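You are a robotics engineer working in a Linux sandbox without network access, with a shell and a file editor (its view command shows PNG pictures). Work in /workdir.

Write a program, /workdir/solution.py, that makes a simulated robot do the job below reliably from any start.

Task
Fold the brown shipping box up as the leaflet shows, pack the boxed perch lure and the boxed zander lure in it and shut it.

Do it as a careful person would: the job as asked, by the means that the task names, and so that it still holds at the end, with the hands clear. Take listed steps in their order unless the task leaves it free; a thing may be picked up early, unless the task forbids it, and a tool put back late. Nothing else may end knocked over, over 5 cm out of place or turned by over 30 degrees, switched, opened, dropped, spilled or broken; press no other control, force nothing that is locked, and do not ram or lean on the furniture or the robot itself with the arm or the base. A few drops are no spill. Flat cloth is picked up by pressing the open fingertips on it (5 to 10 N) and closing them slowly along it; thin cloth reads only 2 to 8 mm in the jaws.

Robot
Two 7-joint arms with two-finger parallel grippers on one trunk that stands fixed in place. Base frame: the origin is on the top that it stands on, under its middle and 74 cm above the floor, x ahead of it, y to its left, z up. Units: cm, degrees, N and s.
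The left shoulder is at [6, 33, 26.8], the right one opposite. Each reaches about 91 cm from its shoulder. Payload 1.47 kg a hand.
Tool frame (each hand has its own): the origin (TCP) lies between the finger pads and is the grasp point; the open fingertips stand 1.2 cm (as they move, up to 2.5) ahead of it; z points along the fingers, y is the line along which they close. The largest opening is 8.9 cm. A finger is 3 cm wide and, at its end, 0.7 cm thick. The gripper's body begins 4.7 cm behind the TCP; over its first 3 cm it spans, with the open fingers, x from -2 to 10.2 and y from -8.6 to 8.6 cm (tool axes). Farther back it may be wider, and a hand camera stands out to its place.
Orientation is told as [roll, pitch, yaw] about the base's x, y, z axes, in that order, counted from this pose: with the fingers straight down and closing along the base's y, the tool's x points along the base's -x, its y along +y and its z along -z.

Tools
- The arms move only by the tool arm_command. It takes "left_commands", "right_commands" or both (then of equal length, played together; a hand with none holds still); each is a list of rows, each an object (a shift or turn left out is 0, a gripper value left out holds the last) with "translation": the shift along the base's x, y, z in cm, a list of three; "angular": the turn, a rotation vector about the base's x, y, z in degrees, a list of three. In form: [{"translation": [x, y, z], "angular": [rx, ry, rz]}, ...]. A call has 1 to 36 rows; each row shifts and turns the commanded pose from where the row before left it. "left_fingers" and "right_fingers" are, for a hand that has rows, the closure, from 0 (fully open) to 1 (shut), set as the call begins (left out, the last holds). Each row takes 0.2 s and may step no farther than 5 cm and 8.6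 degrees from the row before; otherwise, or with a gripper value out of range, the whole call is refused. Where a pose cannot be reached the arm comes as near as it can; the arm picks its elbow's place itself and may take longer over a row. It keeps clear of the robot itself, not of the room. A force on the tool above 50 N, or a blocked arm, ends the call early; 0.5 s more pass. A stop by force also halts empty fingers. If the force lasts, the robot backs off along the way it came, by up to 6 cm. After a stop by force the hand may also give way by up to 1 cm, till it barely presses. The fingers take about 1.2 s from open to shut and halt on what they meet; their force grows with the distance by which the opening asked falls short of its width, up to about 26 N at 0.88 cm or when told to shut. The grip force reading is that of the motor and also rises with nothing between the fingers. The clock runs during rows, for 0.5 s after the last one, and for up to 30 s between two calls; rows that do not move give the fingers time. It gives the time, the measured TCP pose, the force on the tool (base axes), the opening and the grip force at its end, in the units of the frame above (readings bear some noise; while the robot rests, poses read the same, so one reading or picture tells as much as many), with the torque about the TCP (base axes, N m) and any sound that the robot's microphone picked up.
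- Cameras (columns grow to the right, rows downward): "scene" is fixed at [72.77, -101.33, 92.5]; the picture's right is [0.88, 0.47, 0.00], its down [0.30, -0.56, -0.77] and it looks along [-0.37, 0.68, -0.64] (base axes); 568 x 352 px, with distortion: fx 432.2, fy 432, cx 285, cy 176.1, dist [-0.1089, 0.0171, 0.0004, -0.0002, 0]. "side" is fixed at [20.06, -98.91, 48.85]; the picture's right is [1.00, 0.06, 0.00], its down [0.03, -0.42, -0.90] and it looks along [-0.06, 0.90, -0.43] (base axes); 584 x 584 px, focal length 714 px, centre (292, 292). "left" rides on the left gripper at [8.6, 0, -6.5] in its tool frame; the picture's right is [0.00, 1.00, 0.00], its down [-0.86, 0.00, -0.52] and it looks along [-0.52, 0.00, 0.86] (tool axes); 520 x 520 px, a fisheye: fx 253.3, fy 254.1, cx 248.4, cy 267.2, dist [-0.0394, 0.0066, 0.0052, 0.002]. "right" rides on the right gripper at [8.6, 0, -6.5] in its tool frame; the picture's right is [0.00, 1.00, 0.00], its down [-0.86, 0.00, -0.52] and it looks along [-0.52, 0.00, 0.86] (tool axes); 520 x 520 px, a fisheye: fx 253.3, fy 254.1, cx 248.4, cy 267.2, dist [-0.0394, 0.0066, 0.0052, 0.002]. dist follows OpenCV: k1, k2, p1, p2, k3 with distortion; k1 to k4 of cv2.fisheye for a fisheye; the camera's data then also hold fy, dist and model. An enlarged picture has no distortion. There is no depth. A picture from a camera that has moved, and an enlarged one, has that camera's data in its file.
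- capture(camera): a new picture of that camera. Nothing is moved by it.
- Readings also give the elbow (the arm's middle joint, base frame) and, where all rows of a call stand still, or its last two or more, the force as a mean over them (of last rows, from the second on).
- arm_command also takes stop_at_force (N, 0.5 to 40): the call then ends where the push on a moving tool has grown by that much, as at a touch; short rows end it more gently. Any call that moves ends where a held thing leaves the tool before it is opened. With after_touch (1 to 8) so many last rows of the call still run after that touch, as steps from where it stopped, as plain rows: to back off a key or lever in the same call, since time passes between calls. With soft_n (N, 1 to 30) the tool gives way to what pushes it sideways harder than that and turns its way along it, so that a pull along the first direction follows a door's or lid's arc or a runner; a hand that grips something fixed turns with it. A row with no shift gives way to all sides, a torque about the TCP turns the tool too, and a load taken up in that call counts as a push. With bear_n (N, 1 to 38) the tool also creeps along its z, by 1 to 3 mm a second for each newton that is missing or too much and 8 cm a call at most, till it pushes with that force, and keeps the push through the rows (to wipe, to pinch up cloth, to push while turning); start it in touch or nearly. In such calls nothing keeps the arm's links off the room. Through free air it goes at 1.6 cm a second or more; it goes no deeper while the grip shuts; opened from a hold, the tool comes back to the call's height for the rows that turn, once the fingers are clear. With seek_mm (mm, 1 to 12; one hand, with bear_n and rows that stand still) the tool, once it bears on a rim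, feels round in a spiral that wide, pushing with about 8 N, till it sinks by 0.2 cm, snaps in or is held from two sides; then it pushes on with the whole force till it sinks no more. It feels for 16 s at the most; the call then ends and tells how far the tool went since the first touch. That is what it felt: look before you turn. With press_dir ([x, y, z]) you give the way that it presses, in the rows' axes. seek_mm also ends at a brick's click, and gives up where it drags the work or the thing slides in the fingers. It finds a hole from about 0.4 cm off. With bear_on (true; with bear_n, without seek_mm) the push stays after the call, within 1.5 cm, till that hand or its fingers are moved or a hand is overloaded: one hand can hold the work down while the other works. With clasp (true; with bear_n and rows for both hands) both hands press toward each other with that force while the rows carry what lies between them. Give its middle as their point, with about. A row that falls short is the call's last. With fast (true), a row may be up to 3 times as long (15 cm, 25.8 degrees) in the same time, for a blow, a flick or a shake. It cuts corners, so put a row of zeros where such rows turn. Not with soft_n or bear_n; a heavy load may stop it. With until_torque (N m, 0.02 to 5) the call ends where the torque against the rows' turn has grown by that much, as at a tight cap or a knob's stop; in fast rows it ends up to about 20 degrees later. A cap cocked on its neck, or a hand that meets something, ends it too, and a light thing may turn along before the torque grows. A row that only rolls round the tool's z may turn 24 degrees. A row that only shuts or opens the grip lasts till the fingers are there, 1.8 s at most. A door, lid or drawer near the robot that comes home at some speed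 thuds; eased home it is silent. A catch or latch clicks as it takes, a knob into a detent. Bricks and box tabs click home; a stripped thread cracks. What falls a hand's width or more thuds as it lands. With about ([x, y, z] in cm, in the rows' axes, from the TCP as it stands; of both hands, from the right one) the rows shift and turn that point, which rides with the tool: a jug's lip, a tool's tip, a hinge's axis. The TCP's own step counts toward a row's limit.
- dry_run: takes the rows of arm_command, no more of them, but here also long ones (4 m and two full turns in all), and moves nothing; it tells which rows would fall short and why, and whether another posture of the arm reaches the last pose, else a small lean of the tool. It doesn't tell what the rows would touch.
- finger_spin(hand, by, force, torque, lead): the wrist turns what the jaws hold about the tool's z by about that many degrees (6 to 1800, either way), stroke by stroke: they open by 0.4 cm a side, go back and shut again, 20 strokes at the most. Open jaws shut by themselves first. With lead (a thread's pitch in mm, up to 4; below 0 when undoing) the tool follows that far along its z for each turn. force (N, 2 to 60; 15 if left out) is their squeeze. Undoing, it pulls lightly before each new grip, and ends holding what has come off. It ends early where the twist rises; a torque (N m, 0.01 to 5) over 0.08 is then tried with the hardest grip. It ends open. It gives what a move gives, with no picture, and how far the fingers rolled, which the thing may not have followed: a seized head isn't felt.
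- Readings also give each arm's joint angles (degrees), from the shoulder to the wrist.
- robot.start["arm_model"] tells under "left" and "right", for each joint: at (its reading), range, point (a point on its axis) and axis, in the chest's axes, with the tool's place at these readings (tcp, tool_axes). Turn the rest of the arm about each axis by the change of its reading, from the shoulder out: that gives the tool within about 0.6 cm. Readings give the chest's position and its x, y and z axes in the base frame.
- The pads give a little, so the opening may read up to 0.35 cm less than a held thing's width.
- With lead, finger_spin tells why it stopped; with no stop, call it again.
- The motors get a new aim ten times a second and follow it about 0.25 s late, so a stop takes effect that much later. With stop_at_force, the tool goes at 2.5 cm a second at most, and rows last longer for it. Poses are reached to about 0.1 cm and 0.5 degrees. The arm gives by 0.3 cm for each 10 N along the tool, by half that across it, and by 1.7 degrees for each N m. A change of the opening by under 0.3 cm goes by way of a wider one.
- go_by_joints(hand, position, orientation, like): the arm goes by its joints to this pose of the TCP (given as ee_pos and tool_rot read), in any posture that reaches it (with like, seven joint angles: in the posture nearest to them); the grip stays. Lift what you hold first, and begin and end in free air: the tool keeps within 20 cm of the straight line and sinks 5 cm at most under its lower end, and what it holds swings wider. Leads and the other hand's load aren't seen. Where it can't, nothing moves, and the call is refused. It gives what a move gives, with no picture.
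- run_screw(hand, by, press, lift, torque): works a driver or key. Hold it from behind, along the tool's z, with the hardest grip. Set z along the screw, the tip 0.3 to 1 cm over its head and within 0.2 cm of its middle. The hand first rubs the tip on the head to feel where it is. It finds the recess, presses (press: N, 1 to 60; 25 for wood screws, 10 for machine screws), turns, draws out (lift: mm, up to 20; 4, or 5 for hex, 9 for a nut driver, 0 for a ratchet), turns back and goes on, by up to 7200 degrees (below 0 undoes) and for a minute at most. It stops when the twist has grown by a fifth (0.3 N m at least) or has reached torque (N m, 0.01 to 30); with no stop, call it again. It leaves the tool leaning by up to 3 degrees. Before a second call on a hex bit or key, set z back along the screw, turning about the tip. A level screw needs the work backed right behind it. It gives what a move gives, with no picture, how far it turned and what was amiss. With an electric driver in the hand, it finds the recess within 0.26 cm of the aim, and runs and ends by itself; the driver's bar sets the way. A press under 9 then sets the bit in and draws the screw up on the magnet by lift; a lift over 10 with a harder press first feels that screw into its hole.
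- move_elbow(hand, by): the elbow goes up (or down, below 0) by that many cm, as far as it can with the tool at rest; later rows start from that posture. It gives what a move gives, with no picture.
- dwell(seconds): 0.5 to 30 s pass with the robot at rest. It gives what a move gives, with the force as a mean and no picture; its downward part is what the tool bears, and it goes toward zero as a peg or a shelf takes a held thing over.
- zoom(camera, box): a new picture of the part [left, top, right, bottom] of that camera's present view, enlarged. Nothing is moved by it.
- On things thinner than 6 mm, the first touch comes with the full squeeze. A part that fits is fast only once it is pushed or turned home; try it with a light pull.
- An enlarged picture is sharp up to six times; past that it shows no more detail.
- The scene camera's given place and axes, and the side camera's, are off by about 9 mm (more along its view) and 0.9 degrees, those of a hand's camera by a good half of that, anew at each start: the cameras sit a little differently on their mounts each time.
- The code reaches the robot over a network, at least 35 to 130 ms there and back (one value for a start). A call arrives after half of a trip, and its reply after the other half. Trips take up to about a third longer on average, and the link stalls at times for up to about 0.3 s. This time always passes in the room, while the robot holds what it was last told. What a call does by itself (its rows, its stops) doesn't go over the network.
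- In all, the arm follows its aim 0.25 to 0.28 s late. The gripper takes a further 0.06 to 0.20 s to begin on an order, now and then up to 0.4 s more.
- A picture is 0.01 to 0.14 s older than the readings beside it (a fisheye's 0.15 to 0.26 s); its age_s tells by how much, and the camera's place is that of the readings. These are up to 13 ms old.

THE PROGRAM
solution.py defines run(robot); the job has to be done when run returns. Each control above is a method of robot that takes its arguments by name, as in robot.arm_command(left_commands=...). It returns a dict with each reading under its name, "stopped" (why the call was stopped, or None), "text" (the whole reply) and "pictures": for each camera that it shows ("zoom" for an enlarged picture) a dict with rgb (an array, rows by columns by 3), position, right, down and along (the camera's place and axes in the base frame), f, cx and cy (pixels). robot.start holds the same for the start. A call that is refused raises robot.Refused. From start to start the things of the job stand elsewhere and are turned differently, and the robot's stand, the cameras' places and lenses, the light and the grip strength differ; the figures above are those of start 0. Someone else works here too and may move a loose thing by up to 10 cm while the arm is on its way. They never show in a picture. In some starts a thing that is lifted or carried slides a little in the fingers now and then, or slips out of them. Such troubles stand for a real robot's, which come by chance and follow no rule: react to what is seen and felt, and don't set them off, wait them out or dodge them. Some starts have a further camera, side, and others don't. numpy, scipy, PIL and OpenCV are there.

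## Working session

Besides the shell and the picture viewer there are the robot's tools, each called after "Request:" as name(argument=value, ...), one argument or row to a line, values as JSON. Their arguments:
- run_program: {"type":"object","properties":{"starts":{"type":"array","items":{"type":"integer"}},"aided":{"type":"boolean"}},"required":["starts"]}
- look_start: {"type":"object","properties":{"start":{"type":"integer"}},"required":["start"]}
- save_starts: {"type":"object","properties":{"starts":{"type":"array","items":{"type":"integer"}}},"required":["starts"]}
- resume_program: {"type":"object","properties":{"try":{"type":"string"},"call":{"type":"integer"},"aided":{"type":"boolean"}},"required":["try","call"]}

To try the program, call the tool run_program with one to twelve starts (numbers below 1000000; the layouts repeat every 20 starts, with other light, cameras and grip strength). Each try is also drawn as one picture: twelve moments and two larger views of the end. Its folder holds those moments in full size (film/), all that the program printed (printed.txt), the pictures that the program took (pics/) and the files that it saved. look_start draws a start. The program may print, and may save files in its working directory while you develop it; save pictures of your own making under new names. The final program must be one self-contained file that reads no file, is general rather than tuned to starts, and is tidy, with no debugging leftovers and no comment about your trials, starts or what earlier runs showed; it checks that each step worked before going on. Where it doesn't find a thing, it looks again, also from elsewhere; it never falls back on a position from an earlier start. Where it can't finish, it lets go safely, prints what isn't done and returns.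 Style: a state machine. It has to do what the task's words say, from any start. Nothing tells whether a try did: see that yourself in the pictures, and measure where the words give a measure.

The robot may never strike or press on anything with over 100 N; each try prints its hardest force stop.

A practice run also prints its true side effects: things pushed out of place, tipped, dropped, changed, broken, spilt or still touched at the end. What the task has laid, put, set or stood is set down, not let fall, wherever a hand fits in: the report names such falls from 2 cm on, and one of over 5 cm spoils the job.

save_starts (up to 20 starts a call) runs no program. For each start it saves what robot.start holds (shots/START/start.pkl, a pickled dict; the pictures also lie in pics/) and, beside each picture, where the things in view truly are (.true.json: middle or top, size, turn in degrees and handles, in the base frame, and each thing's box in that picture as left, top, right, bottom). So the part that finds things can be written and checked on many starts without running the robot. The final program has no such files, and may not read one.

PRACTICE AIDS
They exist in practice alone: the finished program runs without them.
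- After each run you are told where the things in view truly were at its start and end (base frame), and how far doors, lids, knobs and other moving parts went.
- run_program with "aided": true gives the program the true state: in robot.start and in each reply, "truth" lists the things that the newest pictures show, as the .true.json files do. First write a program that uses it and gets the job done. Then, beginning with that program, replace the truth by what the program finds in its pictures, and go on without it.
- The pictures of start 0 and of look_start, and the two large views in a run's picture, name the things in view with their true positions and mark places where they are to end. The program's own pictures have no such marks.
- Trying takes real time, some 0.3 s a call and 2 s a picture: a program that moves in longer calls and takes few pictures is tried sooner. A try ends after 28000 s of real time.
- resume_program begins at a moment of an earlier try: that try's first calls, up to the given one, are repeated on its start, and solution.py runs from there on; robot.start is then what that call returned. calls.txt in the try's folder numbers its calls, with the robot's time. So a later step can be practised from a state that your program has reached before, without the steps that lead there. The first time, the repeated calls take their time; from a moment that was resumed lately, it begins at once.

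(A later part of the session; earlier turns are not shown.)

```bash
cd /workdir/dev/src; cat e*.py
```

```text
# ---------------------------------------------------------------- seeing

# A thing's colour next to the table's, as tests that must all hold: weights of log red, green and blue, and a least sum.
# The box is brown, the perch lure's card green and the zander lure's yellow.
TINTS = {'table': vec((-1, 0, 1, -0.16)), 'box': vec((1, 0, -1, 0.22)),
         'perch': vec((-1, 1.6, -0.6, 0.14), (-3, 3, 0, -0.15)),
         'zander': vec((-0.9, 1.9, -1, 0.19), (4, -4, 0, 0.16))}


def robot_blobs(hands, viewer):
    """Balls (centre, radius) that cover what the robot may hide from a hand's camera."""
    links = [(start, end, radius + 0.8) for start, end, radius in STAND]
    for hand in SIDE:
        joints = position(arm_frames(hand, hands.joints(hand)))
        links += [(joints[a], joints[b], radius) for a, b, radius in ((0, 2, 8), (2, 4, 8.5), (4, 6, 6))
                  if hand != viewer or a == 0]
        half, tip = hands.opening(hand) / 2, tip_ahead(hands.opening(hand))
        parts = [((0, 0, -15), (0, 0, -7), 5.5), ((-4, 0, -10), (9, 0, -8.5), 3)] if hand != viewer else []
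        for side in (1, -1):
            parts += [((x, side * (half + 0.5), tip - 0.6), (x, side * (half + 0.8), tip - 4), 1.15) for x in (-1, 0, 1)]
            parts += [((0, side * (half + 1), tip - 4.6), (0, side * (half + 3.8), tip - 6.4), 2),
                      ((0, side * (half + 3.8), tip - 6.4), (0, 0, -5), 2)]
        links += [(*apply(hands.pose(hand), vec(start, end)), radius) for start, end, radius in parts]
    return [(centre, radius) for start, end, radius in links
            for centre in np.linspace(np.maximum(start, (-99, -99, 0)), end, 2 + int(2 * length(end - start) / radius))]


class Picture:
    """A hand camera's picture in log colours, with a mask of what the robot does not hide."""

    def __init__(self, shot, hand, hands, eyes):
        self.shot, self.hand, self.eyes = shot, hand, eyes
        self.mount = shift(vec(*shot['position']))
        self.mount[:3, :3] = np.column_stack([shot['right'], shot['down'], shot['along']])
        self.logs = np.log(cv2.GaussianBlur(np.asarray(shot['rgb'], np.float32), (0, 0), 0.7) + 4)
        self.bright, self.tints = self.logs.mean(2), {}
        clear = (self.bright > math.log(13)).astype(np.uint8)
        clear[int(shot['cy'] + 0.6 * shot['f']):] = 0
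        centres, radii = map(np.array, zip(*robot_blobs(hands, hand)))
        pixels, ahead = self.project(centres)
        distances = length(centres - position(self.mount))
        for pixel, distance, radius in zip(pixels[ahead], distances[ahead], radii[ahead]):
            size = shot['f'] * math.asin(min(radius / distance, 0.6))
            cv2.circle(clear, np.round(pixel).astype(int).tolist(), round(size), 0, -1)
        self.clear = cv2.erode(clear, np.ones((7, 7)), borderValue=0)

    @property
    def pose(self):
        error = self.eyes.errors[self.hand]
        return self.mount @ moved(np.eye(4), error[:3], error[3:])

    def project(self, points, pose=None):
        pose = self.pose if pose is None else pose
        local = (points - position(pose)) @ pose[:3, :3]
        sideways = length(local[..., :2]) + 1e-9
        angle = np.arctan2(sideways, local[..., 2])
        spread = angle * np.polyval([*self.shot['dist'][::-1], 1], np.minimum(angle, 1.4) ** 2) / sideways
        scale, centre = vec(self.shot['f'], self.shot['fy']), vec(self.shot['cx'], self.shot['cy'])
        return centre + scale * local[..., :2] * spread[..., None], angle < 1.45

    @staticmethod
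    def sample(image, pixels):
        rows_and_columns = [pixels[..., 1].ravel(), pixels[..., 0].ravel()]
        return ndimage.map_coordinates(image, rows_and_columns, np.float32, order=1).reshape(pixels.shape[:-1])

    def at(self, image, points):
        """The image's values where these points show, and whether they show."""
        pixels, ahead = self.project(points)
        return self.sample(image, pixels), ahead & (self.sample(self.clear, pixels) > 0.5)

    def tint(self, name):
        """Above 0 where the colour is the thing's."""
        if name not in self.tints:
            colours = self.logs - self.eyes.table_colour[self.hand]
            self.tints[name] = np.min([colours @ test[:3] - test[3] for test in TINTS[name]], 0)
        return self.tints[name]

    def silhouette(self, thing):
        mask = np.zeros(self.clear.shape, np.uint8)
        for frame, rim in zip(thing.frames(), thing.shape.rims):
            pixels, ahead = self.project(apply(frame, rim))
            if ahead.sum() > 2:
                cv2.fillPoly(mask, [np.round(pixels[ahead] * 16).astype(np.int32)], 1, shift=4)
        return mask


def in_sight(thing, points, eye):
    """Whether none of the thing's panels lies between the eye and each point."""
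    free = np.ones(len(points), bool)
    for i, frame in enumerate(np.linalg.inv(thing.frames())):
        start, rays = apply(frame, points), apply(frame, eye[None]) - apply(frame, points)
        share = (thing.shape.height - start[:, 2]) / (rays[:, 2] + 1e-9)
        between = (share * length(rays) > 0.4) & (share < 1)
        free[between] &= ~thing.shape.covers(i, (start + share[:, None] * rays)[between], 0.1)
    return free


class Edges:
    """A thing's edges as one picture should show them, and how strongly it shows edges beside each."""
    OFFSETS = np.linspace(-1, 1, 41)

    def __init__(self, thing, picture, reach):
        shape, eye = thing.shape, position(picture.pose)
        frames = thing.frames()
        points = dot(frames[shape.owner, :3, :3], shape.marks[:, None]) + position(frames[shape.owner])
        tangents = dot(frames[shape.owner, :3, :3], shape.tangents[:, None])
        self.marks = np.flatnonzero(picture.at(picture.clear, points)[1] & in_sight(thing, points, eye))
        points, tangents, owner = points[self.marks], tangents[self.marks], shape.owner[self.marks]
        across = unit(np.cross(tangents, points - eye))
        self.pixels = picture.project(points)[0]
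        along = picture.project(points + 0.25 * tangents)[0] - self.pixels
        self.normals = unit(along[:, ::-1] * (1, -1))
        self.scale = np.abs(dot(picture.project(points + 0.1 * across)[0] - self.pixels, self.normals)) * 10
        self.share = np.minimum(length(along) * 4 / self.scale, 1)

        # Against the table an edge shows as a step in colour at the card's rim; against other card, as a change of brightness.
        covered = picture.silhouette(thing)
        probe = self.normals * (2 + 0.3 * self.scale[:, None])
        self.outward = np.round(picture.sample(covered, self.pixels - probe) - picture.sample(covered, self.pixels + probe))
        neighbour = np.where(shape.hinged[self.marks], np.array(shape.parents)[owner], owner)
        bulge = np.maximum(*[np.abs(dot(frames[i, :3, 2], across)) for i in (owner, neighbour)])
        self.rim = self.outward * bulge * shape.thickness / 2 * self.scale
        self.steps = self.OFFSETS * np.maximum(reach * self.scale, 2.5)[:, None]
        line = self.pixels[:, None] + (self.rim[:, None] + self.steps)[..., None] * self.normals[:, None]
        strip = line + np.multiply.outer([-1, 0, 1], along)[:, :, None]
        slope = lambda image, half: (picture.sample(image, strip - half * self.normals[:, None])
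                                     - picture.sample(image, strip + half * self.normals[:, None])).mean(0)
        colour = self.outward[:, None] * slope(picture.tint(thing.name), 1.5) / 0.1
        shade = np.abs(slope(picture.bright, 1)) / 0.05
        self.strength = np.where(self.outward[:, None] != 0, colour, shade) * picture.sample(picture.clear, line)

    def matches(self):
        """Each edge's distance in pixels from the best edge in the picture, and how far that is to be trusted."""
        best = np.argmax(np.sqrt(np.maximum(self.strength, 0)) * (1 - 0.4 * self.OFFSETS ** 2), 1)
        peak = self.strength[np.arange(len(best)), best]
        near = np.abs(self.steps - self.steps[np.arange(len(best)), best, None]) < 3
        weights = np.maximum(self.strength - 0.6 * peak[:, None], 0) * near + 1e-9
        trust = np.clip(peak - 0.7, 0, 1) * self.share * np.where(self.outward != 0, 1, 0.15)
        return (weights * self.steps).sum(1) / weights.sum(1), trust * (best > 0) * (best < len(self.OFFSETS) - 1)

    def agreement(self):
        """For each edge, from -1 if the picture shows none near to 1 if it shows a clear one."""
        return np.clip((self.strength * (1 - 0.5 * self.OFFSETS ** 2)).max(1) - 1, -1, 1) * self.share


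class Eyes:
    """Takes pictures, fits the things to them and learns on the way how the cameras sit on their mounts."""

    def __init__(self, hands, room):
        self.hands, self.room = hands, room
        self.errors = {hand: np.zeros(6) for hand in SIDE}
        self.certainty = np.diag(np.tile(1 / 0.4 ** 2, 12))
        self.table_colour = {}

    def look(self, *cameras):
        self.hands.wait(0.5)
        pictures = [Picture(self.hands.call('capture', camera=hand)['pictures'][hand], hand, self.hands, self)
                    for hand in cameras or SIDE]
        return pictures

    def learn_table_colour(self, pictures):
        """The table is the least red of what lies round the robot's feet."""
        for hand in SIDE:
            colours = []
            for picture in (picture for picture in pictures if picture.hand == hand):
                pixels, ahead = picture.project(block(range(-4, 27), range(-36, 37), [0]))
                pixels = pixels[ahead & (picture.sample(picture.clear, pixels) > 0.5)].astype(int)
                colours.append(picture.logs[pixels[:, 1], pixels[:, 0]])
            colours = np.concatenate(colours)
            warmth = colours[:, 0] - colours[:, 2]
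            self.table_colour[hand] = np.median(colours[np.abs(warmth - np.percentile(warmth, 15)) < 0.05], 0)

    def evidence(self, name, pictures, height):
        """A map of how much the pictures show of a thing's colour at that height: from -1 (none) to 1, and 0 where hidden."""
        seen = [picture.at(np.clip(picture.tint(name) * 15, -1, 1), MAP + height * Z) for picture in pictures]
        return sum(values * shown for values, shown in seen) / np.maximum(sum(shown * 1 for _, shown in seen), 1)

    def fit(self, thing, pictures, free=(), reaches=(1.2, 0.7, 0.4, 0.4), learn=False):
        """The thing, moved and with its `free` panels turned so that its edges lie on those in the pictures."""
        count = 3 + len(free)
        size = count + 12 + 6 * len(pictures)
        prior = np.diag(np.r_[[0.01] * 3, [0.01] * len(free), [0] * 12, np.tile([100] * 3 + [50] * 3, len(pictures))])
        prior[count:count + 12, count:count + 12] = self.certainty + (0 if learn else 1e6) * np.eye(12)
        total = np.zeros(size)

        def altered(change):
            return thing.changed(thing.place + change[:3], **{name: thing.angles.get(name, 0) + change[3 + k] for k, name in enumerate(free)})

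        def marks(change):
            frames = altered(change).frames()[thing.shape.owner]
            return dot(frames[:, :3, :3], thing.shape.marks[:, None]) + position(frames)

        for reach in reaches:
            points = marks(np.zeros(count))
            nudged = [marks(0.05 * step) for step in np.eye(count)]
            slopes, misses, trusts = [], [], []
            for n, picture in enumerate(pictures):
                edges = Edges(thing, picture, reach)
                seen = [picture.project(each[edges.marks])[0] for each in nudged]
                seen += [picture.project(points[edges.marks], picture.pose @ moved(np.eye(4), step[:3], step[3:]))[0] for step in 0.05 * np.eye(6)]
                effect = dot(np.array(seen) - edges.pixels, edges.normals).T / 0.05
                slope = np.zeros((len(effect), size))
                slope[:, :count] = effect[:, :count]
                for first in (count + 6 * list(SIDE).index(picture.hand), count + 12 + 6 * n):
                    slope[:, first:first + 6] = effect[:, count:]
                slopes.append(slope)
                miss, trust = edges.matches()
                misses.append(miss)
                trusts.append(trust)
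            slope, miss, trust = map(np.concatenate, (slopes, misses, trusts))
            change = np.zeros(size)
            for tolerance in np.geomspace(6 * reach, 0.8, 6):
                weights = trust / (1 + ((miss - slope @ change) / tolerance) ** 2) ** 2
                normal = slope.T * weights @ slope + prior
                change = np.linalg.solve(normal, slope.T * weights @ miss - prior @ total)
            thing = altered(change)
            total[:count + 12] += change[:count + 12]
            for k, hand in enumerate(SIDE):
                self.errors[hand] = self.errors[hand] + change[count + 6 * k:count + 6 * k + 6]
        if learn:
            self.certainty = np.linalg.inv(np.linalg.inv(normal)[count:count + 12, count:count + 12])
        return thing

    def quality(self, thing, pictures):
        """How well the thing's outline agrees with the pictures, from -1 to 1, and on how many points that rests."""
        edges = [Edges(thing, picture, 0.35) for picture in pictures]
        agreement = np.concatenate([each.agreement()[each.outward != 0] for each in edges])
        return agreement.sum() / (sum(each.share[each.outward != 0].sum() for each in edges) + 5), len(agreement)

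    def measure(self, thing, pictures, panels):
        """The thing with these panels at the angles that best explain the pictures."""
        for panel in panels:
            expected = thing.angles.get(panel, 0)
            angles = np.r_[expected, -8:130:6]
            scores = [self.likeness(thing.changed(**{panel: angle}), pictures) - abs(angle - expected) / 30 for angle in angles]
            thing = thing.changed(**{panel: angles[np.argmax(scores)]})
        return self.fit(thing, pictures, list(panels), (0.5, 0.4, 0.3))

    def likeness(self, thing, pictures):
        """How well the pictures show the thing's edges, and its colour within its outline."""
        score = 0
        for picture in pictures:
            colour = np.clip(picture.tint(thing.name) * 15, -1, 1) * picture.clear
            pixels_per_cm = picture.shot['f'] / length(position(picture.pose) - position(thing.pose))
            score += Edges(thing, picture, 0.4).agreement().sum() + (colour * picture.silhouette(thing)).sum() / pixels_per_cm ** 2
        return score

    def search(self, thing, pictures, allowed=True):
        """The thing at the place where it best explains the pictures, anywhere on the `allowed` map cells."""
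        width = np.ptp(np.concatenate(thing.shape.outlines)[:, 0 if thing.shape is not CARD else 1])
        points = thing.shape.surface(thing.angles, 3 if thing.shape is BLANK else 1.2)[0]
        if thing.shape is BOARD:
            points = points[~BOARD.covers(0, points, -2)]
        points = points + thing.level * Z
        heights, levels = np.unique(np.round(points[:, 2] / 1.5) * 1.5, return_inverse=True)
        evidence = np.array([self.evidence(thing.name, pictures, height) for height in heights])
        evidence -= ndimage.grey_opening(evidence, (1, int(width) + 4, int(width) + 4))
        evidence = np.pad(evidence * allowed, ((0, 0), (40, 40), (40, 40)))
        yaws = np.arange(0, 360 if thing.shape is BLANK else 180, 6)
        scores = np.zeros((len(yaws), *MAP_SHAPE), np.float32)
        for score, yaw in zip(scores, yaws):
            for level, (i, j) in zip(levels, np.round(apply(turn(Z, yaw), points)[:, :2]).astype(int) + 40):
                score += evidence[level, i:i + MAP_SHAPE[0], j:j + MAP_SHAPE[1]]
        peaks = np.argwhere((scores == ndimage.maximum_filter(scores, 7, mode='wrap')) & (scores > max(0.5 * scores.max(), 0)))
        peaks = sorted(peaks, key=lambda peak: -scores[tuple(peak)])[:5]
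        found = [self.fit(thing.changed(vec(*MAP[i, j, :2], yaws[k])), pictures, reaches=(2, 1.2, 0.7, 0.4)) for k, i, j in peaks]
        return max(found, key=lambda each: np.prod(self.quality(each, pictures)), default=None)
```

```bash
cd /workdir/dev/src; cat g*.py
```

```text
# ---------------------------------------------------------------- how each step is done
# A recipe tells a crew its poses in the axes of the thing worked on. It is rehearsed first and then played.

WORKER, HELPER = 'worker', 'helper'
WALL = 6.1
GRIP_DEPTH = 1.4
DRAG_SHARE = 0.7


def backed(pose, distance=12):
    return pose @ shift(-distance * Z)


def beside(hinge, out, tilt=0):
    """Poses of an upright finger with a corner of its tip `r` out from a hinge and `z` above the table."""
    return lambda r, z, lean=0, corner=-1: finger(hinge + r * out + z * Z, out, lean, corner, tilt)


def on_panel(angle, reach):
    """Where the underside of a folded panel is, `reach` from its hinge: (out, up)."""
    c, s = cos_sin(angle)
    return reach * c + 0.15 * s, 0.15 + reach * s - 0.15 * c


def holding(x, y, camera, lean=np.zeros(3)):
    """A finger that holds the card down at (x, y); `lean` is a level vector as long as the hand's angle from upright."""
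    point = vec(x, y, 0.3)
    return turn(np.cross(Z, unit(lean)), length(lean), point) @ finger(point, camera)


def lift_by_edge(crew, at, out, width, start, preload, tighten):
    """Presses a fingertip against a panel's edge and takes it up along its arc till it is steep enough to be pushed."""
    r, rise = width * vec(*cos_sin(max(start, 0)))
    crew.lower(WORKER, at(r + 0.8, 0.6))
    crew.work(at(r + 0.8, -0.9), step=0.1, stop_at_force=2)
    table = -0.9 + crew.shortfall()[2]
    r -= 0.2
    for _ in range(5):
        crew.work(at(r, table - 0.03), step=0.2, rest=2)
        missing = preload - crew.push(out)
        if missing < 1.5:
            break
        r -= np.clip(missing / 25, 0.1, 0.5)
    radius, first = math.hypot(r, rise), math.atan2(rise, r)
    angles = np.degrees(first + np.r_[0.21:2.6:0.21, 2.85:radius:0.33] / radius)
    arc = [on_panel(angle, radius - tighten * angle / 56) for angle in angles[angles < 56]]
    crew.work(*[at(r, table - rise + z) for r, z in arc])


def crease(crew, panel, hinge, out, width, top, force, holder, tilt):
    """Raises a panel and bends it on to `top` degrees; the card springs back by some two fifths of that."""
    at, start, reach = beside(hinge, out, tilt), crew.angle(panel), 0.7 * width
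    crew.begin(at(width + 1.5, 10), backed(holder))
    crew.hold(holder, force)
    if start < 35:
        lift_by_edge(crew, at, out, width, start, preload=12, tighten=0.3)
    else:
        crew.lower(WORKER, at(width + 0.5, reach))
    arc = [at(*on_panel(angle, reach), 8 * (angle - 90) / (top - 90)) for angle in np.linspace(90, top, 8)]
    crew.work(at(0.45 * width, reach + 0.1), at(0.25 * width, reach), *arc, step=0.6)
    crew.wait(4)
    crew.work(*arc[-2::-1], at(1, reach), at(2.5, 5), at(3, 12), step=1.5)
    crew.let_up(holder)


def fold_ear(crew, u, v, holder, spin):
    """Sweeps an ear inward, then sets its side upright again."""
    def side(r, z):
        return beside(9.4 * u * X, u * X)(r, z) @ turn(Z, spin)

    def at(x, y, z=0.7):
        return finger(vec(u * x, v * (y + 0.63), z), u * X, tilt=-22 * u * v) @ turn(Z, spin)

    def behind(angle):
        along, inward = on_panel(angle, 4.3)
        return at(9.55 - inward - PAD, 6.3 + along)

    crew.begin(at(16.5, 9.5, 9), backed(holder))
    crew.hold(holder, 22)
    crew.lower(WORKER, at(16.5, 9.5))
    crew.work(at(12, 10.2), at(10, 10.4), at(8.2, 9.9), at(6.8, 8.6), *map(behind, np.linspace(90, 154, 7)), step=1)
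    crew.wait(4)
    crew.work(*map(behind, np.linspace(140, 80, 5)), at(4.5, 8.5, 9), side(2.5, 10), side(2.5, 4), step=1.4)
    crew.work(side(-0.3, 4), step=1, rest=6)
    crew.work(side(2, 4), side(3, 12), step=1.5)
    crew.let_up(holder)


def fold_front(crew, u, holder):
    """Raises the front wall, rolls the inner wall over the ears and presses its tabs into their slots."""
    at = beside(vec(u, -6.65, 0), -Y)

    def rolling(angle):
        reach, lean = (np.interp(angle, (0, 45, 90, 120, 150), values) for values in ((4, 3.2, 4.2, 5, 5.75), (0, 0, 30, 27, 13)))
        c, s = cos_sin(angle)
        gap = 0.15 + PAD * abs(cos_sin(lean + angle - 90)[1])
        return at(-0.7 - reach * s + gap * c, 6.25 + reach * c + gap * s, lean, corner=0)

    crew.begin(at(14.3, 10), backed(holder))
    crew.hold(holder, 34)
    lift_by_edge(crew, at, -Y, 12.8, 0, preload=8.5, tighten=0.15)
    crew.work(at(6.3, 9.8), at(4.5, 9.5), at(3, 10), at(0.1, 10), step=0.6, rest=2)
    crew.work(*map(rolling, np.linspace(0, 150, 21)), step=0.5, angle=4, rest=2)
    crew.work(at(-3.1, 0.65, 8, 1), step=0.3, angle=3)
    # The tabs rub on the floor, and the box yields to the push as far as the holding hand does.
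    crew.work(at(-2.5, 0.7, 6, 1), at(-1.8, 1.1, 2, 1), at(-0.5, 1.4, 0, 1), at(0.2, 1.5, 0, 1), step=0.12, rest=2)
    for more in (0.05, 0.35, 0.65):
        crew.work(at(more - crew.yielded()[1], 1.6, 0, 1), step=0.1, rest=2)
        r = -crew.yielded()[1]
        crew.work(at(r - 2.1, 1.55, 0, 1), step=0.15, rest=5)
        if not crew.resisted(Y, 1.3):
            break
    crew.work(at(r - 3, 2.5, 6, 1), at(r - 3, 7.5, 6, 1), step=1)
    for along in (0, 4 - u, -4 - u):
        press = shift(along * X) @ at(r - 0.6, 5.75, corner=0)
        crew.work(backed(press, 1.5), step=1)
        crew.work(press, step=0.15, rest=4)
        crew.work(backed(press, 1.8))
        if crew.clicks() >= 2:
            break
    crew.work(at(2, 12))
    crew.let_up(holder)


def raise_back(crew, u, holder):
    """Takes the lid by a wing and swings it up with the back wall; the wing pivots a little between the pads."""
    start = max(crew.angle('back wall'), 0)

    def at(angle, back=0):
        pinch = apply(turn(X, angle, vec(0, 6.65, 0.15)), vec((8.97 * u, 18.9, 3.3)))[0]
        return backed(finger(pinch, -Y, 0.75 * angle - 20), back - 1.8)

    crew.begin(at(start, 11), backed(holder), opening=2.6)
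    crew.hold(holder, 22)
    crew.lower(WORKER, at(start))
    crew.work(at(start), opening=0, rest=3)
    crew.work(*map(at, np.linspace(start, 88, 22)))
    crew.wait(4)
    crew.work(*map(at, np.linspace(88, 52, 8)))
    crew.work(at(52), opening=2.6, rest=3)
    crew.work(at(52, 12))
    crew.let_up(holder)


def shut_lid(crew, tilt):
    """One hand backs the front wall while the other brings the lid over; the first then tucks the flap in and presses."""
    def front(y, z, lean):
        return finger(vec(0, y, z), -Y, lean, corner=-1, tilt=-0.4 * tilt, opening=3)

    def under(wall, lid, lean, reach=3.8):
        y, z = WALL * vec(*cos_sin(wall)) + on_panel(wall + lid, reach)
        return finger(vec(0, 6.65 + y, z), Y, lean, corner=-1, tilt=tilt)

    def over(lid):
        return under(90, lid, max(28 - 0.4 * lid, 0))

    def on_flap(lid, flap, reach, gap=0):
        y, z = 12.25 * vec(*cos_sin(90 + lid)) + on_panel(90 + lid + flap, reach)
        return front(6.65 + y - gap, WALL + z, 5)

    low, flap = min(crew.angle('back wall'), 45) - 11, crew.angle('flap')
    crew.begin(shift(vec(0, 3, 10)) @ under(low, 0, 42, 14), front(-8.5, 12, 25), opening=0, helper_opening=3)
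    crew.lower(HELPER, front(-8, 4.8, 25))
    crew.move({HELPER: [front(-6.85, 4.8, 25)]}, step=0.5)
    crew.work(under(low, 0, 42, 14), under(low + 2, 0, 42, 10.5), step=1.5)
    crew.work(under(45, 0, 42, 10.5), under(55, 0, 42, 9.5), under(65, 0, 42, 7), under(75, 1, 38, 4.5),
              under(83, 2, 33), under(90, 3, 28), step=0.8, rest=2)
    crew.work(*map(over, np.linspace(6, 60, 17)), step=0.3, rest=8)
    crew.move({HELPER: [front(-10, 5.5, 22), front(-10, 11, 12), on_flap(60, flap - 15, 4.2, 1), on_flap(60, flap, 4.2)]},
              step=1.5, angle=5, rest=2)
    tuck = [(60, 88, 4.1), (60, 98, 3.9), (60, 110, 3.7), (63, 110, 3.5), (66, 109, 3.3), (70, 106, 3), (73, 103, 2.7)]
    crew.move({WORKER: [over(lid) for lid, _, _ in tuck] + [over(77)], HELPER: [on_flap(*each) for each in tuck]}, step=0.2, rest=2)
    crew.move({HELPER: [front(-6.6, 7.6, 8), front(-6.6, 12.5, 8), front(-4.4, 12.5, 8)]}, step=1)
    crew.move({HELPER: [front(-4.4, 9, 8)]}, step=0.4, rest=2)
    crew.work(shift(vec(0, 2, 6)) @ over(77), shift(vec(0, 4, 10)) @ over(77), step=1)
    crew.move({HELPER: [front(-4.4, 6.3, 8)]}, step=0.2)
    crew.wait(4)
    crew.move({HELPER: [front(-4.4, 7.3, 8)]}, step=0.2)
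    crew.move({HELPER: [front(-6, 16, 8)]}, step=1.5)


def case_grip(way, slant):
    """The grip across a case's middle, with the camera one `way` along it and the hand slanting along it."""
    return finger(vec(0, 0, CASE[2] - GRIP_DEPTH + abs(slant) / 55), way * X, slant, opening=CASE[1])


def pick_case(crew, way, slant):
    grip = case_grip(way, slant)
    crew.begin(backed(grip, 9), opening=6.8)
    crew.lower(WORKER, grip)
    crew.work(grip, opening=0, rest=3)
    crew.work(backed(grip, 5), step=1)


def put_case(crew, way, edge, lean, slant=0):
    """Sets a case down on its back edge, the hand leaning clear of the front wall or of the case before it."""
    def at(y, z, lean=lean):
        return shift(vec(0, y, z)) @ turn(X, -lean) @ shift(-CASE[1] / 2 * Y) @ case_grip(way, slant)

    ahead = 0.4 * (edge > 3)
    crew.begin(at(edge - ahead, 9, 0), opening=None)
    crew.work(at(edge - ahead, 7.5), angle=4)
    crew.lower(WORKER, at(edge - ahead, 1.4))
    crew.work(at(edge, 0.9), at(edge, -0.3), step=0.1, stop_at_force=2)
    down = at(edge, -0.3 + crew.shortfall()[2])
    crew.work(down, opening=CASE[1] + 0.8, rest=4)
    crew.work(backed(down, 3), step=0.5)
    crew.work(backed(down, 8), at(0, 14, 0))


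def slide_box(crew, grip, way):
    """Takes the box by a raised wall and slides it over the table through the poses of `way`."""
    crew.begin(backed(grip, 9), opening=3.6)
    crew.lower(WORKER, grip)
    crew.work(grip, opening=0, rest=4)
    crew.work(*way @ grip, step=1.6, angle=6, rest=2)
    crew.work(way[-1] @ grip, opening=3.6, rest=3)
    crew.work(way[-1] @ backed(grip, 11))


def drag_blank(crew, press, offset):
    """Draws the flat blank along under a fingertip, which gains on it as it goes."""
    end = shift(offset / DRAG_SHARE) @ press
    crew.begin(backed(press))
    crew.lower(WORKER, backed(press, 0.9))
    crew.work(backed(press, 0.9), rest=6, bear_n=8, bear_on=True)
    crew.stands_on(end)
    crew.work(end, step=0.6, bear_n=8)
    crew.work(backed(end, 16))


def stand_by(crew, pose, helper=None):
    crew.begin(*[pose, helper][:1 + (helper is not None)], opening=WIDEST, helper_opening=WIDEST)


@dataclass
class Step:
    """A step, the recipes that can do it, the angles that it should leave and the limits that it is checked by."""
    name: str
    recipes: list
    leaves: dict = field(default_factory=dict)
    limits: dict = field(default_factory=dict)
    lure: str = None
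    hands: tuple = tuple(SIDE)


def sideways_creases(u, y, **details):
    """Ways to crease a panel at the box's side, with the hands leaning apart or alike to suit where the arms come from."""
    ways = [(holding(-5 * u, y, -u * X, -10 * u * X), 0)]
    for v in (1, -1):
        ways += [(holding(-2.5 * u, y, -v * Y, 14 * v * Y), 15 * u * v), (holding(-4.2 * u, y, -v * Y, -14 * v * Y), 15 * u * v),
                 (holding(-4.2 * u, y, -v * Y, 14 * v * Y), 0)]
    return [partial(crease, out=u * X, holder=holder, tilt=tilt, **details) for holder, tilt in ways]


def side_step(side, u):
    panel = f'{side} side'
    recipes = sideways_creases(u, 0, panel=panel, hinge=9.4 * u * X, width=WALL, top=158, force=22)
    return Step(f'raise the {panel}', recipes, {panel: 88, **{f'{side} {end} ear': -24 for end in ALONG}}, {panel: (78, 105)})


def ear_step(side, end):
    panel, u, v = f'{side} {end} ear', ACROSS[side], ALONG[end]
    ways = [(holding(-5 * u, 0, -u * X, -10 * u * X), 0), (holding(-5.3 * u, -1.3 * v, -u * X, vec(-2 * u, 12 * v, 0)), 0),
            (holding(-3 * u, -10.5 * v, v * Y), 180), (holding(3 * u, -10.5 * v, -v * Y, -14 * v * Y), 180)]
    recipes = [partial(fold_ear, u=u, v=v, holder=holder, spin=spin) for holder, spin in ways]
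    return Step(f'fold the {panel} in', recipes, {panel: 87}, {panel: (75, 105)})


def front_step():
    recipes = [partial(fold_front, u=u, holder=holder) for u in (1, -1)
               for holder in (holding(-1.5 * u, 3.2, Y, vec(-8 * u, 12, 0)), holding(-u, 4, -u * X, 20 * Y))]
    return Step('fold the front wall', recipes, {'front wall': 90, 'wall top': 86, 'inner wall': 94},
                {'front wall': (82, 98), 'inner wall': (80, 105)})


def wing_step(side, u):
    panel = f'{side} wing'
    recipes = sideways_creases(u, 20, panel=panel, hinge=vec(8.97 * u, 20.85, 0), width=5.28, top=162, force=26)
    return Step(f'crease the {panel}', recipes, {panel: 92}, {panel: (82, 110)})


def flap_step():
    recipes = [partial(crease, panel='flap', hinge=vec(-2 * u, 25.05, 0), out=Y, width=5.25, top=138, force=30, holder=holder, tilt=0)
               for u in (1, -1) for holder in (holding(0.5 * u, 16.5, u * X, -18 * Y), holding(0, 16.5, -Y, -22 * Y))]
    return Step('crease the flap', recipes, {'flap': 77}, {'flap': (60, 110)})


def back_step():
    recipes = [partial(raise_back, u=u, holder=holder) for u in (1, -1)
               for holder in (holding(-3 * u, -2, -Y, vec(-6 * u, -6, 0)), holding(-3 * u, -2, Y, -8 * Y), holding(-3.5 * u, -2, Y, vec(-2 * u, 10, 0)))]
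    return Step('raise the back wall', recipes, {'back wall': 39}, {'back wall': (28, 100)})


def pack_step(lure, edge, lean):
    return Step(f'pack the {lure} lure', [partial(put_case, way=way, edge=edge, lean=lean) for way in (1, -1)], lure=lure)


def stages():
    """The job's stages in their order; the steps within a stage may come in any order."""
    return [[side_step(side, u) for side, u in ACROSS.items()],
            [ear_step(side, end) for side in ACROSS for end in ALONG],
            [front_step()],
            [*(wing_step(side, u) for side, u in ACROSS.items()), flap_step()],
            [back_step()],
            [pack_step('perch', 0.2, 20)],
            [pack_step('zander', 5.5, 15)],
            [Step('shut the lid', [partial(shut_lid, tilt=tilt) for tilt in (0, 20, -20)],
                  {'back wall': 90, 'lid': 90, 'flap': 90}, {'lid': (84, 98), 'back wall': (82, 98)})]]
```

```bash
cd /workdir/dev/src; cat h*.py
```

```text
# ---------------------------------------------------------------- planning

# The room that a plan leaves, in cm: the least that is reckoned with, what a flipped wrist counts as, and what is liked.
ENOUGH, FLIPPED, ROOMY = 0.7, 1.2, 1.25


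class Rehearsal:
    """A crew that only notes the poses that a recipe goes through and the spots that need the table under them."""

    def __init__(self, thing):
        self.thing, self.moments, self.spots = thing, [], []

    def angle(self, panel):
        return self.thing.angles.get(panel, 0)

    def begin(self, *poses, opening=0, helper_opening=0):
        self.moments, self.openings = [np.array(poses)], (opening, helper_opening if len(poses) > 1 else WIDEST)

    def move(self, ways, **_):
        self.moments += side_by_side([ways.get(role, [pose]) for role, pose in zip((WORKER, HELPER), self.moments[-1])])

    def work(self, *poses, opening=None, **options):
        return self.move({WORKER: poses}, opening=None if opening is None else {WORKER: opening}, **options)

    def lower(self, role, pose):
        if self.move({role: [pose]}, step=1, stop_at_force=6):
            raise Setback('a hand met something on its way down')

    def hold(self, pose, force):
        self.lower(HELPER, backed(pose, 0.9))
        self.move({HELPER: [backed(pose, 0.9)]}, rest=8, bear_n=force, bear_on=True, press_dir=[0, 0, -1])
        self.stands_on(pose)

    def let_up(self, pose):
        self.move({HELPER: [backed(pose)]})

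    def stands_on(self, pose):
        self.spots.append(position(backed(pose, -tip_ahead(0))))

    def wait(self, seconds):
        pass

    def push(self, direction):
        return np.inf

    def resisted(self, direction, force):
        return False

    def clicks(self):
        return np.inf

    def shortfall(self):
        return np.zeros(3)

    yielded = shortfall


def rehearse(recipe, thing):
    rehearsal = Rehearsal(thing)
    recipe(rehearsal)
    rehearsal.moments = thinned(filled_in(rehearsal.moments * (1 + (len(rehearsal.moments) == 1)), 2, 6), 2, 6)
    return rehearsal


@dataclass
class Plan:
    """A recipe with its hands (worker first) and, for each, the posture, pose and opening to begin with."""
    recipe: object
    hands: tuple
    joints: tuple
    poses: tuple
    openings: tuple
    ways: np.ndarray
    score: float


class Planner:
    """Finds hands and postures for a recipe, and places where the box leaves room for the next steps."""
    STYLES = vec((0, 1), (18, 1), (36, 1), (12, -1), (36, -1))

    def __init__(self, hands, room):
        self.hands, self.room = hands, room
        self.posts = np.minimum(stand_distance(MAP), stand_distance(MAP + 10 * Z))
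        self.failed, self.shunned = [], {hand: np.zeros((0, 7)) for hand in SIDE}
        self.places, self.known = None, {}

    def lay_grid(self, yaw):
        """The places that the box may be brought to; what is found out about them is kept."""
        self.places, self.known = block(range(3, 46, 3), range(-27, 28, 3), yaw + np.arange(0, 360, 10)), {}

    def arm_room(self, hand, joints, picking=False):
        balls = arm_balls(hand, joints)
        return np.min([joint_room(joints), own_room(balls), self.room.clearance(balls, picking)], 0), balls

    def support(self, poses, spots):
        return (-on_map(self.room.off_table, apply(poses, vec(*spots))) - 2).min(-1) if spots else np.full(poses.shape[:-2], 9.)

    def parking(self, hand):
        """Postures out of the way, with the camera on the middle of the table."""
        poses = np.array([finger(vec(x, y * SIDE[hand], z), unit(vec(ahead, SIDE[hand], 0)))
                          for x, y, z, ahead in ((36, 29, 26, 0.5), (36, 33, 33, -1), (44, 32, 33, 0.5), (30, 33, 52, 0.5))])
        joints = np.concatenate([joints_for(hand, poses, swivel, 1) for swivel in (15, 40)])
        return joints[self.arm_room(hand, joints)[0] > 0]

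    def cast(self, recipes, thing, workers=tuple(SIDE), needed=0.):
        """The best plan for the recipes with the thing where it lies, or None; earlier recipes are preferred."""
        best = None
        for rank, recipe in enumerate(recipes):
            rehearsal = rehearse(recipe, thing)
            ways = (thing.pose @ rehearsal.moments).swapaxes(0, 1)
            if best and best.score > 5 or self.support(thing.pose, rehearsal.spots) < needed:
                continue
            for worker in workers:
                hands = (worker, OTHER[worker])
                second = self.tracks(hands[1], ways[1] if len(ways) > 1 else None, False, needed)
                first = self.tracks(worker, ways[0], thing.shape is CARD, needed) if second else []
                for (joints, balls, merit), (others, other_balls, other_merit) in itertools.product(first, second):
                    room = mutual_room(balls, other_balls, len(ways) > 1).min()
                    score = min(room, 3) + merit + other_merit - 0.1 * rank
                    if room > needed and (best is None or score > best.score):
                        poses = (ways[0, 0], ways[1, 0] if len(ways) > 1 else tool_pose(hands[1], others))
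                        best = Plan(recipe, hands, (joints, others), poses, rehearsal.openings, ways, score)
        return best

    def plan(self, step, box, needed=0.):
        return self.cast(step.recipes, box, step.hands, needed) if self.suits(step, box, box.place) else None

    def tracks(self, hand, way, picking, needed):
        """The first postures from which a hand gets through a way (or stands by), each with its balls along it and a merit."""
        joints = self.parking(hand) if way is None else postures(hand, way[0])
        joints = joints[(self.arm_room(hand, joints)[0] > needed) & (length(joints[:, None] - self.shunned[hand]) > 12).all(1)]
        if not len(joints):
            return []
        joints = joints[:, None] if way is None else follow(hand, joints, way)
        room, balls = self.arm_room(hand, joints, picking)
        room, first = np.minimum(room, wrist_room(joints)).min(1), joints[:, 0]
        room = np.minimum(room, np.where(first[:, 5] > 0, 3, FLIPPED))
        merit = room - (first[:, 5] < 0) - length(first - self.hands.joints(hand)) / 200
        return list(zip(first[room > needed], balls[room > needed], merit[room > needed]))

    def sweep(self, hand, way, poses):
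        """Roughly, for each style of posture and each pose of the box: the room that an arm has on a way, and its balls."""
        style, pose = np.indices((len(self.STYLES), len(poses))).reshape(2, -1)
        room, live = np.where(self.STYLES[style, 1] > 0, 3, FLIPPED), np.arange(len(pose))
        balls, before = np.zeros((len(pose), len(way), len(BALLS), 3), np.float32), np.full((len(pose), 7), np.nan)
        for n, tool in enumerate(way):
            if n and np.allclose(tool, way[n - 1]):
                balls[live, n] = balls[live, n - 1]
                continue
            joints = joints_for(hand, poses[pose[live]] @ tool, *self.STYLES[style[live]].T)
            steady = ~(np.abs(joints - before[live]) > 90).any(1)
            before[live], room[live] = joints, np.min([room[live], joint_room(joints) * steady, wrist_room(joints)], 0)
            live = live[room[live] > ENOUGH]
            own, balls[live, n] = self.arm_room(hand, before[live])
            room[live] = np.minimum(room[live], own)
            live = live[room[live] > ENOUGH]
        return room.reshape(len(self.STYLES), -1), balls.reshape(len(self.STYLES), len(poses), *balls.shape[1:])

    def estimate(self, name, recipes, box, numbers, workers=tuple(SIDE)):
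        """Roughly, the room (up to 3 cm) that the best of the recipes leaves with the box at these places of the grid."""
        known = self.known.setdefault((name, *workers), np.full(len(self.places), np.nan))
        new = numbers[np.isnan(known[numbers])]
        best, poses = np.full(len(new), ENOUGH), placed(self.places[new])
        for recipe, worker in itertools.product(recipes if len(new) else [], workers):
            rehearsal = rehearse(recipe, box)
            ways = thinned(rehearsal.moments, 7, 25).swapaxes(0, 1)
            room, live, balls = self.support(poses, rehearsal.spots)[None], np.arange(len(new)), None
            for hand, way in list(zip((worker, OTHER[worker]), ways))[::-1]:
                hopeful = (room.max(0) > best[live]) & (best[live] < 2)
                room, live, others = room[:, hopeful], live[hopeful], None if balls is None else balls[:, hopeful]
                if not len(live):
                    break
                own, balls = self.sweep(hand, way, poses[live])
                room = np.minimum(room[:, None], own)
                if others is not None:
                    a, b, n = np.nonzero(room > best[live])
                    room[a, b, n] = np.minimum(room[a, b, n], mutual_room(others[a, n], balls[b, n], True).min(-1))
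                room = room.max(0)
            best[live] = np.maximum(best[live], room.max(0))
        known[new] = best * (best > ENOUGH)
        return known[numbers]

    def box_room(self, box, places):
        """How clear the box is of everything at each place, and how far its flat parts reach under the robot's feet."""
        local, poses = box.shape.surface(box.angles, 3.5)[0], placed(places)
        points, now = apply(poses, local), apply(box.pose, local)
        posts = on_map(self.posts, points)
        room = np.minimum(on_map(np.minimum(self.room.tall, self.room.low), points) - 1.5, np.where(local[:, 2] > 1, posts - 2, 9))
        room = np.minimum(room, on_map(self.room.walls, points) - min(on_map(self.room.walls, now).min(), 2)).min(1)
        return np.minimum(room, self.support(poses, [(0, 7, 0), (-3, -2, 0), (3, -2, 0)]) - 1), np.maximum(0.5 - posts.min(1), 0)

    def suits(self, step, box, places):
        """Whether at each place the panels that the step raises are free of the robot's feet, and it has not failed there twice."""
        before, after = (BLANK.surface(angles, 3.5)[0] for angles in (box.angles, {**box.angles, **step.leaves}))
        raised = np.concatenate([before, after])[np.tile(length(after - before) > 1, 2)]
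        free = on_map(self.posts, apply(placed(places), raised)).min(-1, initial=9) > 1
        near = [(length((places - place)[..., :2]) < 4) & (np.abs(wrap((places - place)[..., 2])) < 15)
                for name, place in self.failed if name == step.name]
        return free & (np.sum(near, 0) < 2)

    def gains(self, stages, box, numbers, needed):
        """For these places of the grid, how many of the next steps seem to fit there, with a little extra for spare room."""
        gain, live = np.zeros(len(numbers)), np.arange(len(numbers))
        for stage in stages:
            rooms = np.zeros((len(stage), len(live)))
            for room, step in zip(rooms, stage):
                suited = self.suits(step, box, self.places[numbers[live]])
                room[suited] = self.estimate(step.name, step.recipes, box, numbers[live[suited]], step.hands)
            gain[live] += ((rooms > needed) * (0.55 + 0.15 * rooms)).sum(0)
            live = live[(rooms > needed).all(0)]
            box = box.changed(**{panel: angle for step in stage for panel, angle in step.leaves.items()})
            if not len(live):
                break
        return gain

    def relocation(self, stages, box, needed):
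        """A plan that takes the box toward a place with room for the next steps, where it leaves it and whether that is the goal."""
        grips = {panel: [finger(vec(x, y, 3.1), way * along) for way in (1, -1)] for panel, x, y, along in
                 (('inner wall', 0, -6.3, X), ('right side', 9.4, 0, Y), ('left side', -9.4, 0, Y)) if 75 < box.angles.get(panel, 0) < 105}
        if not grips and np.abs(wrap(self.places[:, 2] - box.place[2])).min() > 2:
            self.lay_grid(box.place[2])
        places = self.places
        start = np.argmin(length(wrap(places - box.place)))
        room, under = self.box_room(box, places)
        passable = room > min(room[start], 0) - 0.3
        if grips:
            passable[passable] = np.max([self.estimate(panel, [partial(stand_by, pose=grip) for grip in poses], box, np.flatnonzero(passable))
                                         for panel, poses in grips.items()], 0) > 0
        else:
            passable &= places[:, 2] == places[start, 2]
        toll = 1 + np.maximum(3 - room, 0) ** 2 / 2 + under
        passable[start] = True
        costs, _ = cheapest_ways(places, np.where(passable, toll, np.inf), start)
        goals = np.flatnonzero(np.isfinite(costs) & (room > 0) & (length(wrap(places - box.place)) > 1))
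        gains = self.gains(stages, box, goals, needed + 0.3)
        for goal in goals[np.argsort(0.006 * costs[goals] + 0.3 * under[goals] - gains - 100 * (gains > 0))][:min(40, (gains > 0).sum())]:
            if not any(self.plan(step, box.changed(places[goal]), max(needed, 0.5)) for step in stages[0]):
                continue
            for _ in range(4):
                costs, before = cheapest_ways(places, np.where(passable, toll, np.inf), start)
                if not np.isfinite(costs[goal]):
                    break
                way = [goal]
                while way[0] != start and before[way[0]] != start:
                    way.insert(0, before[way[0]])
                for count in sorted({math.ceil(min(len(way), 99 if grips else 4) * share) for share in (1, 0.8, 0.6, 0.45, 0.3, 0.15)})[::-1]:
                    plan = self.cast(self.shoves(box, places[way[:count]], grips), box)
                    if plan:
                        return plan, places[way[count - 1]], count == len(way)
                passable[way[0]] = way[0] == start
        return None

    @staticmethod
    def shoves(box, places, grips):
        """The recipes that take the box through these places."""
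        way = np.linalg.inv(box.pose) @ placed(places)
        if grips:
            return [partial(slide_box, grip=grip, way=way) for poses in grips.values() for grip in poses]
        offset = position(way[-1])
        return [partial(drag_blank, press=finger(vec(x, y, 0.3) - offset * (1 / DRAG_SHARE - 1) / 2, out), offset=offset)
                for x, y in ((0, 0), (0, 10), (0, -10), (9, 0), (-9, 0), (0, 19)) for out in (X, Y, -X, -Y)]


def cheapest_ways(places, toll, start):
    """Dijkstra's search over a grid of places that wraps round in yaw; a toll per place weighs the way through it."""
    shape = [len(np.unique(axis)) for axis in places.T]
    numbers = np.pad(np.arange(len(places)).reshape(shape), ((1, 1), (1, 1), (0, 0)), mode='edge')
    here = np.arange(len(places))
    pairs = np.unique(np.concatenate([np.column_stack([here, np.roll(numbers, step, (0, 1, 2))[1:-1, 1:-1].ravel()])
                                      for step in itertools.product((-1, 0, 1), repeat=3)]), axis=0)
    a, b = pairs[np.isfinite(toll[pairs]).all(1) & (pairs[:, 0] != pairs[:, 1])].T
    weights = length(wrap(places[a] - places[b]) * (1, 1, 0.2)) * (toll[a] + toll[b]) / 2
    return dijkstra(sparse.csr_matrix((weights, (a, b)), (len(places),) * 2), indices=start, return_predecessors=True)
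```

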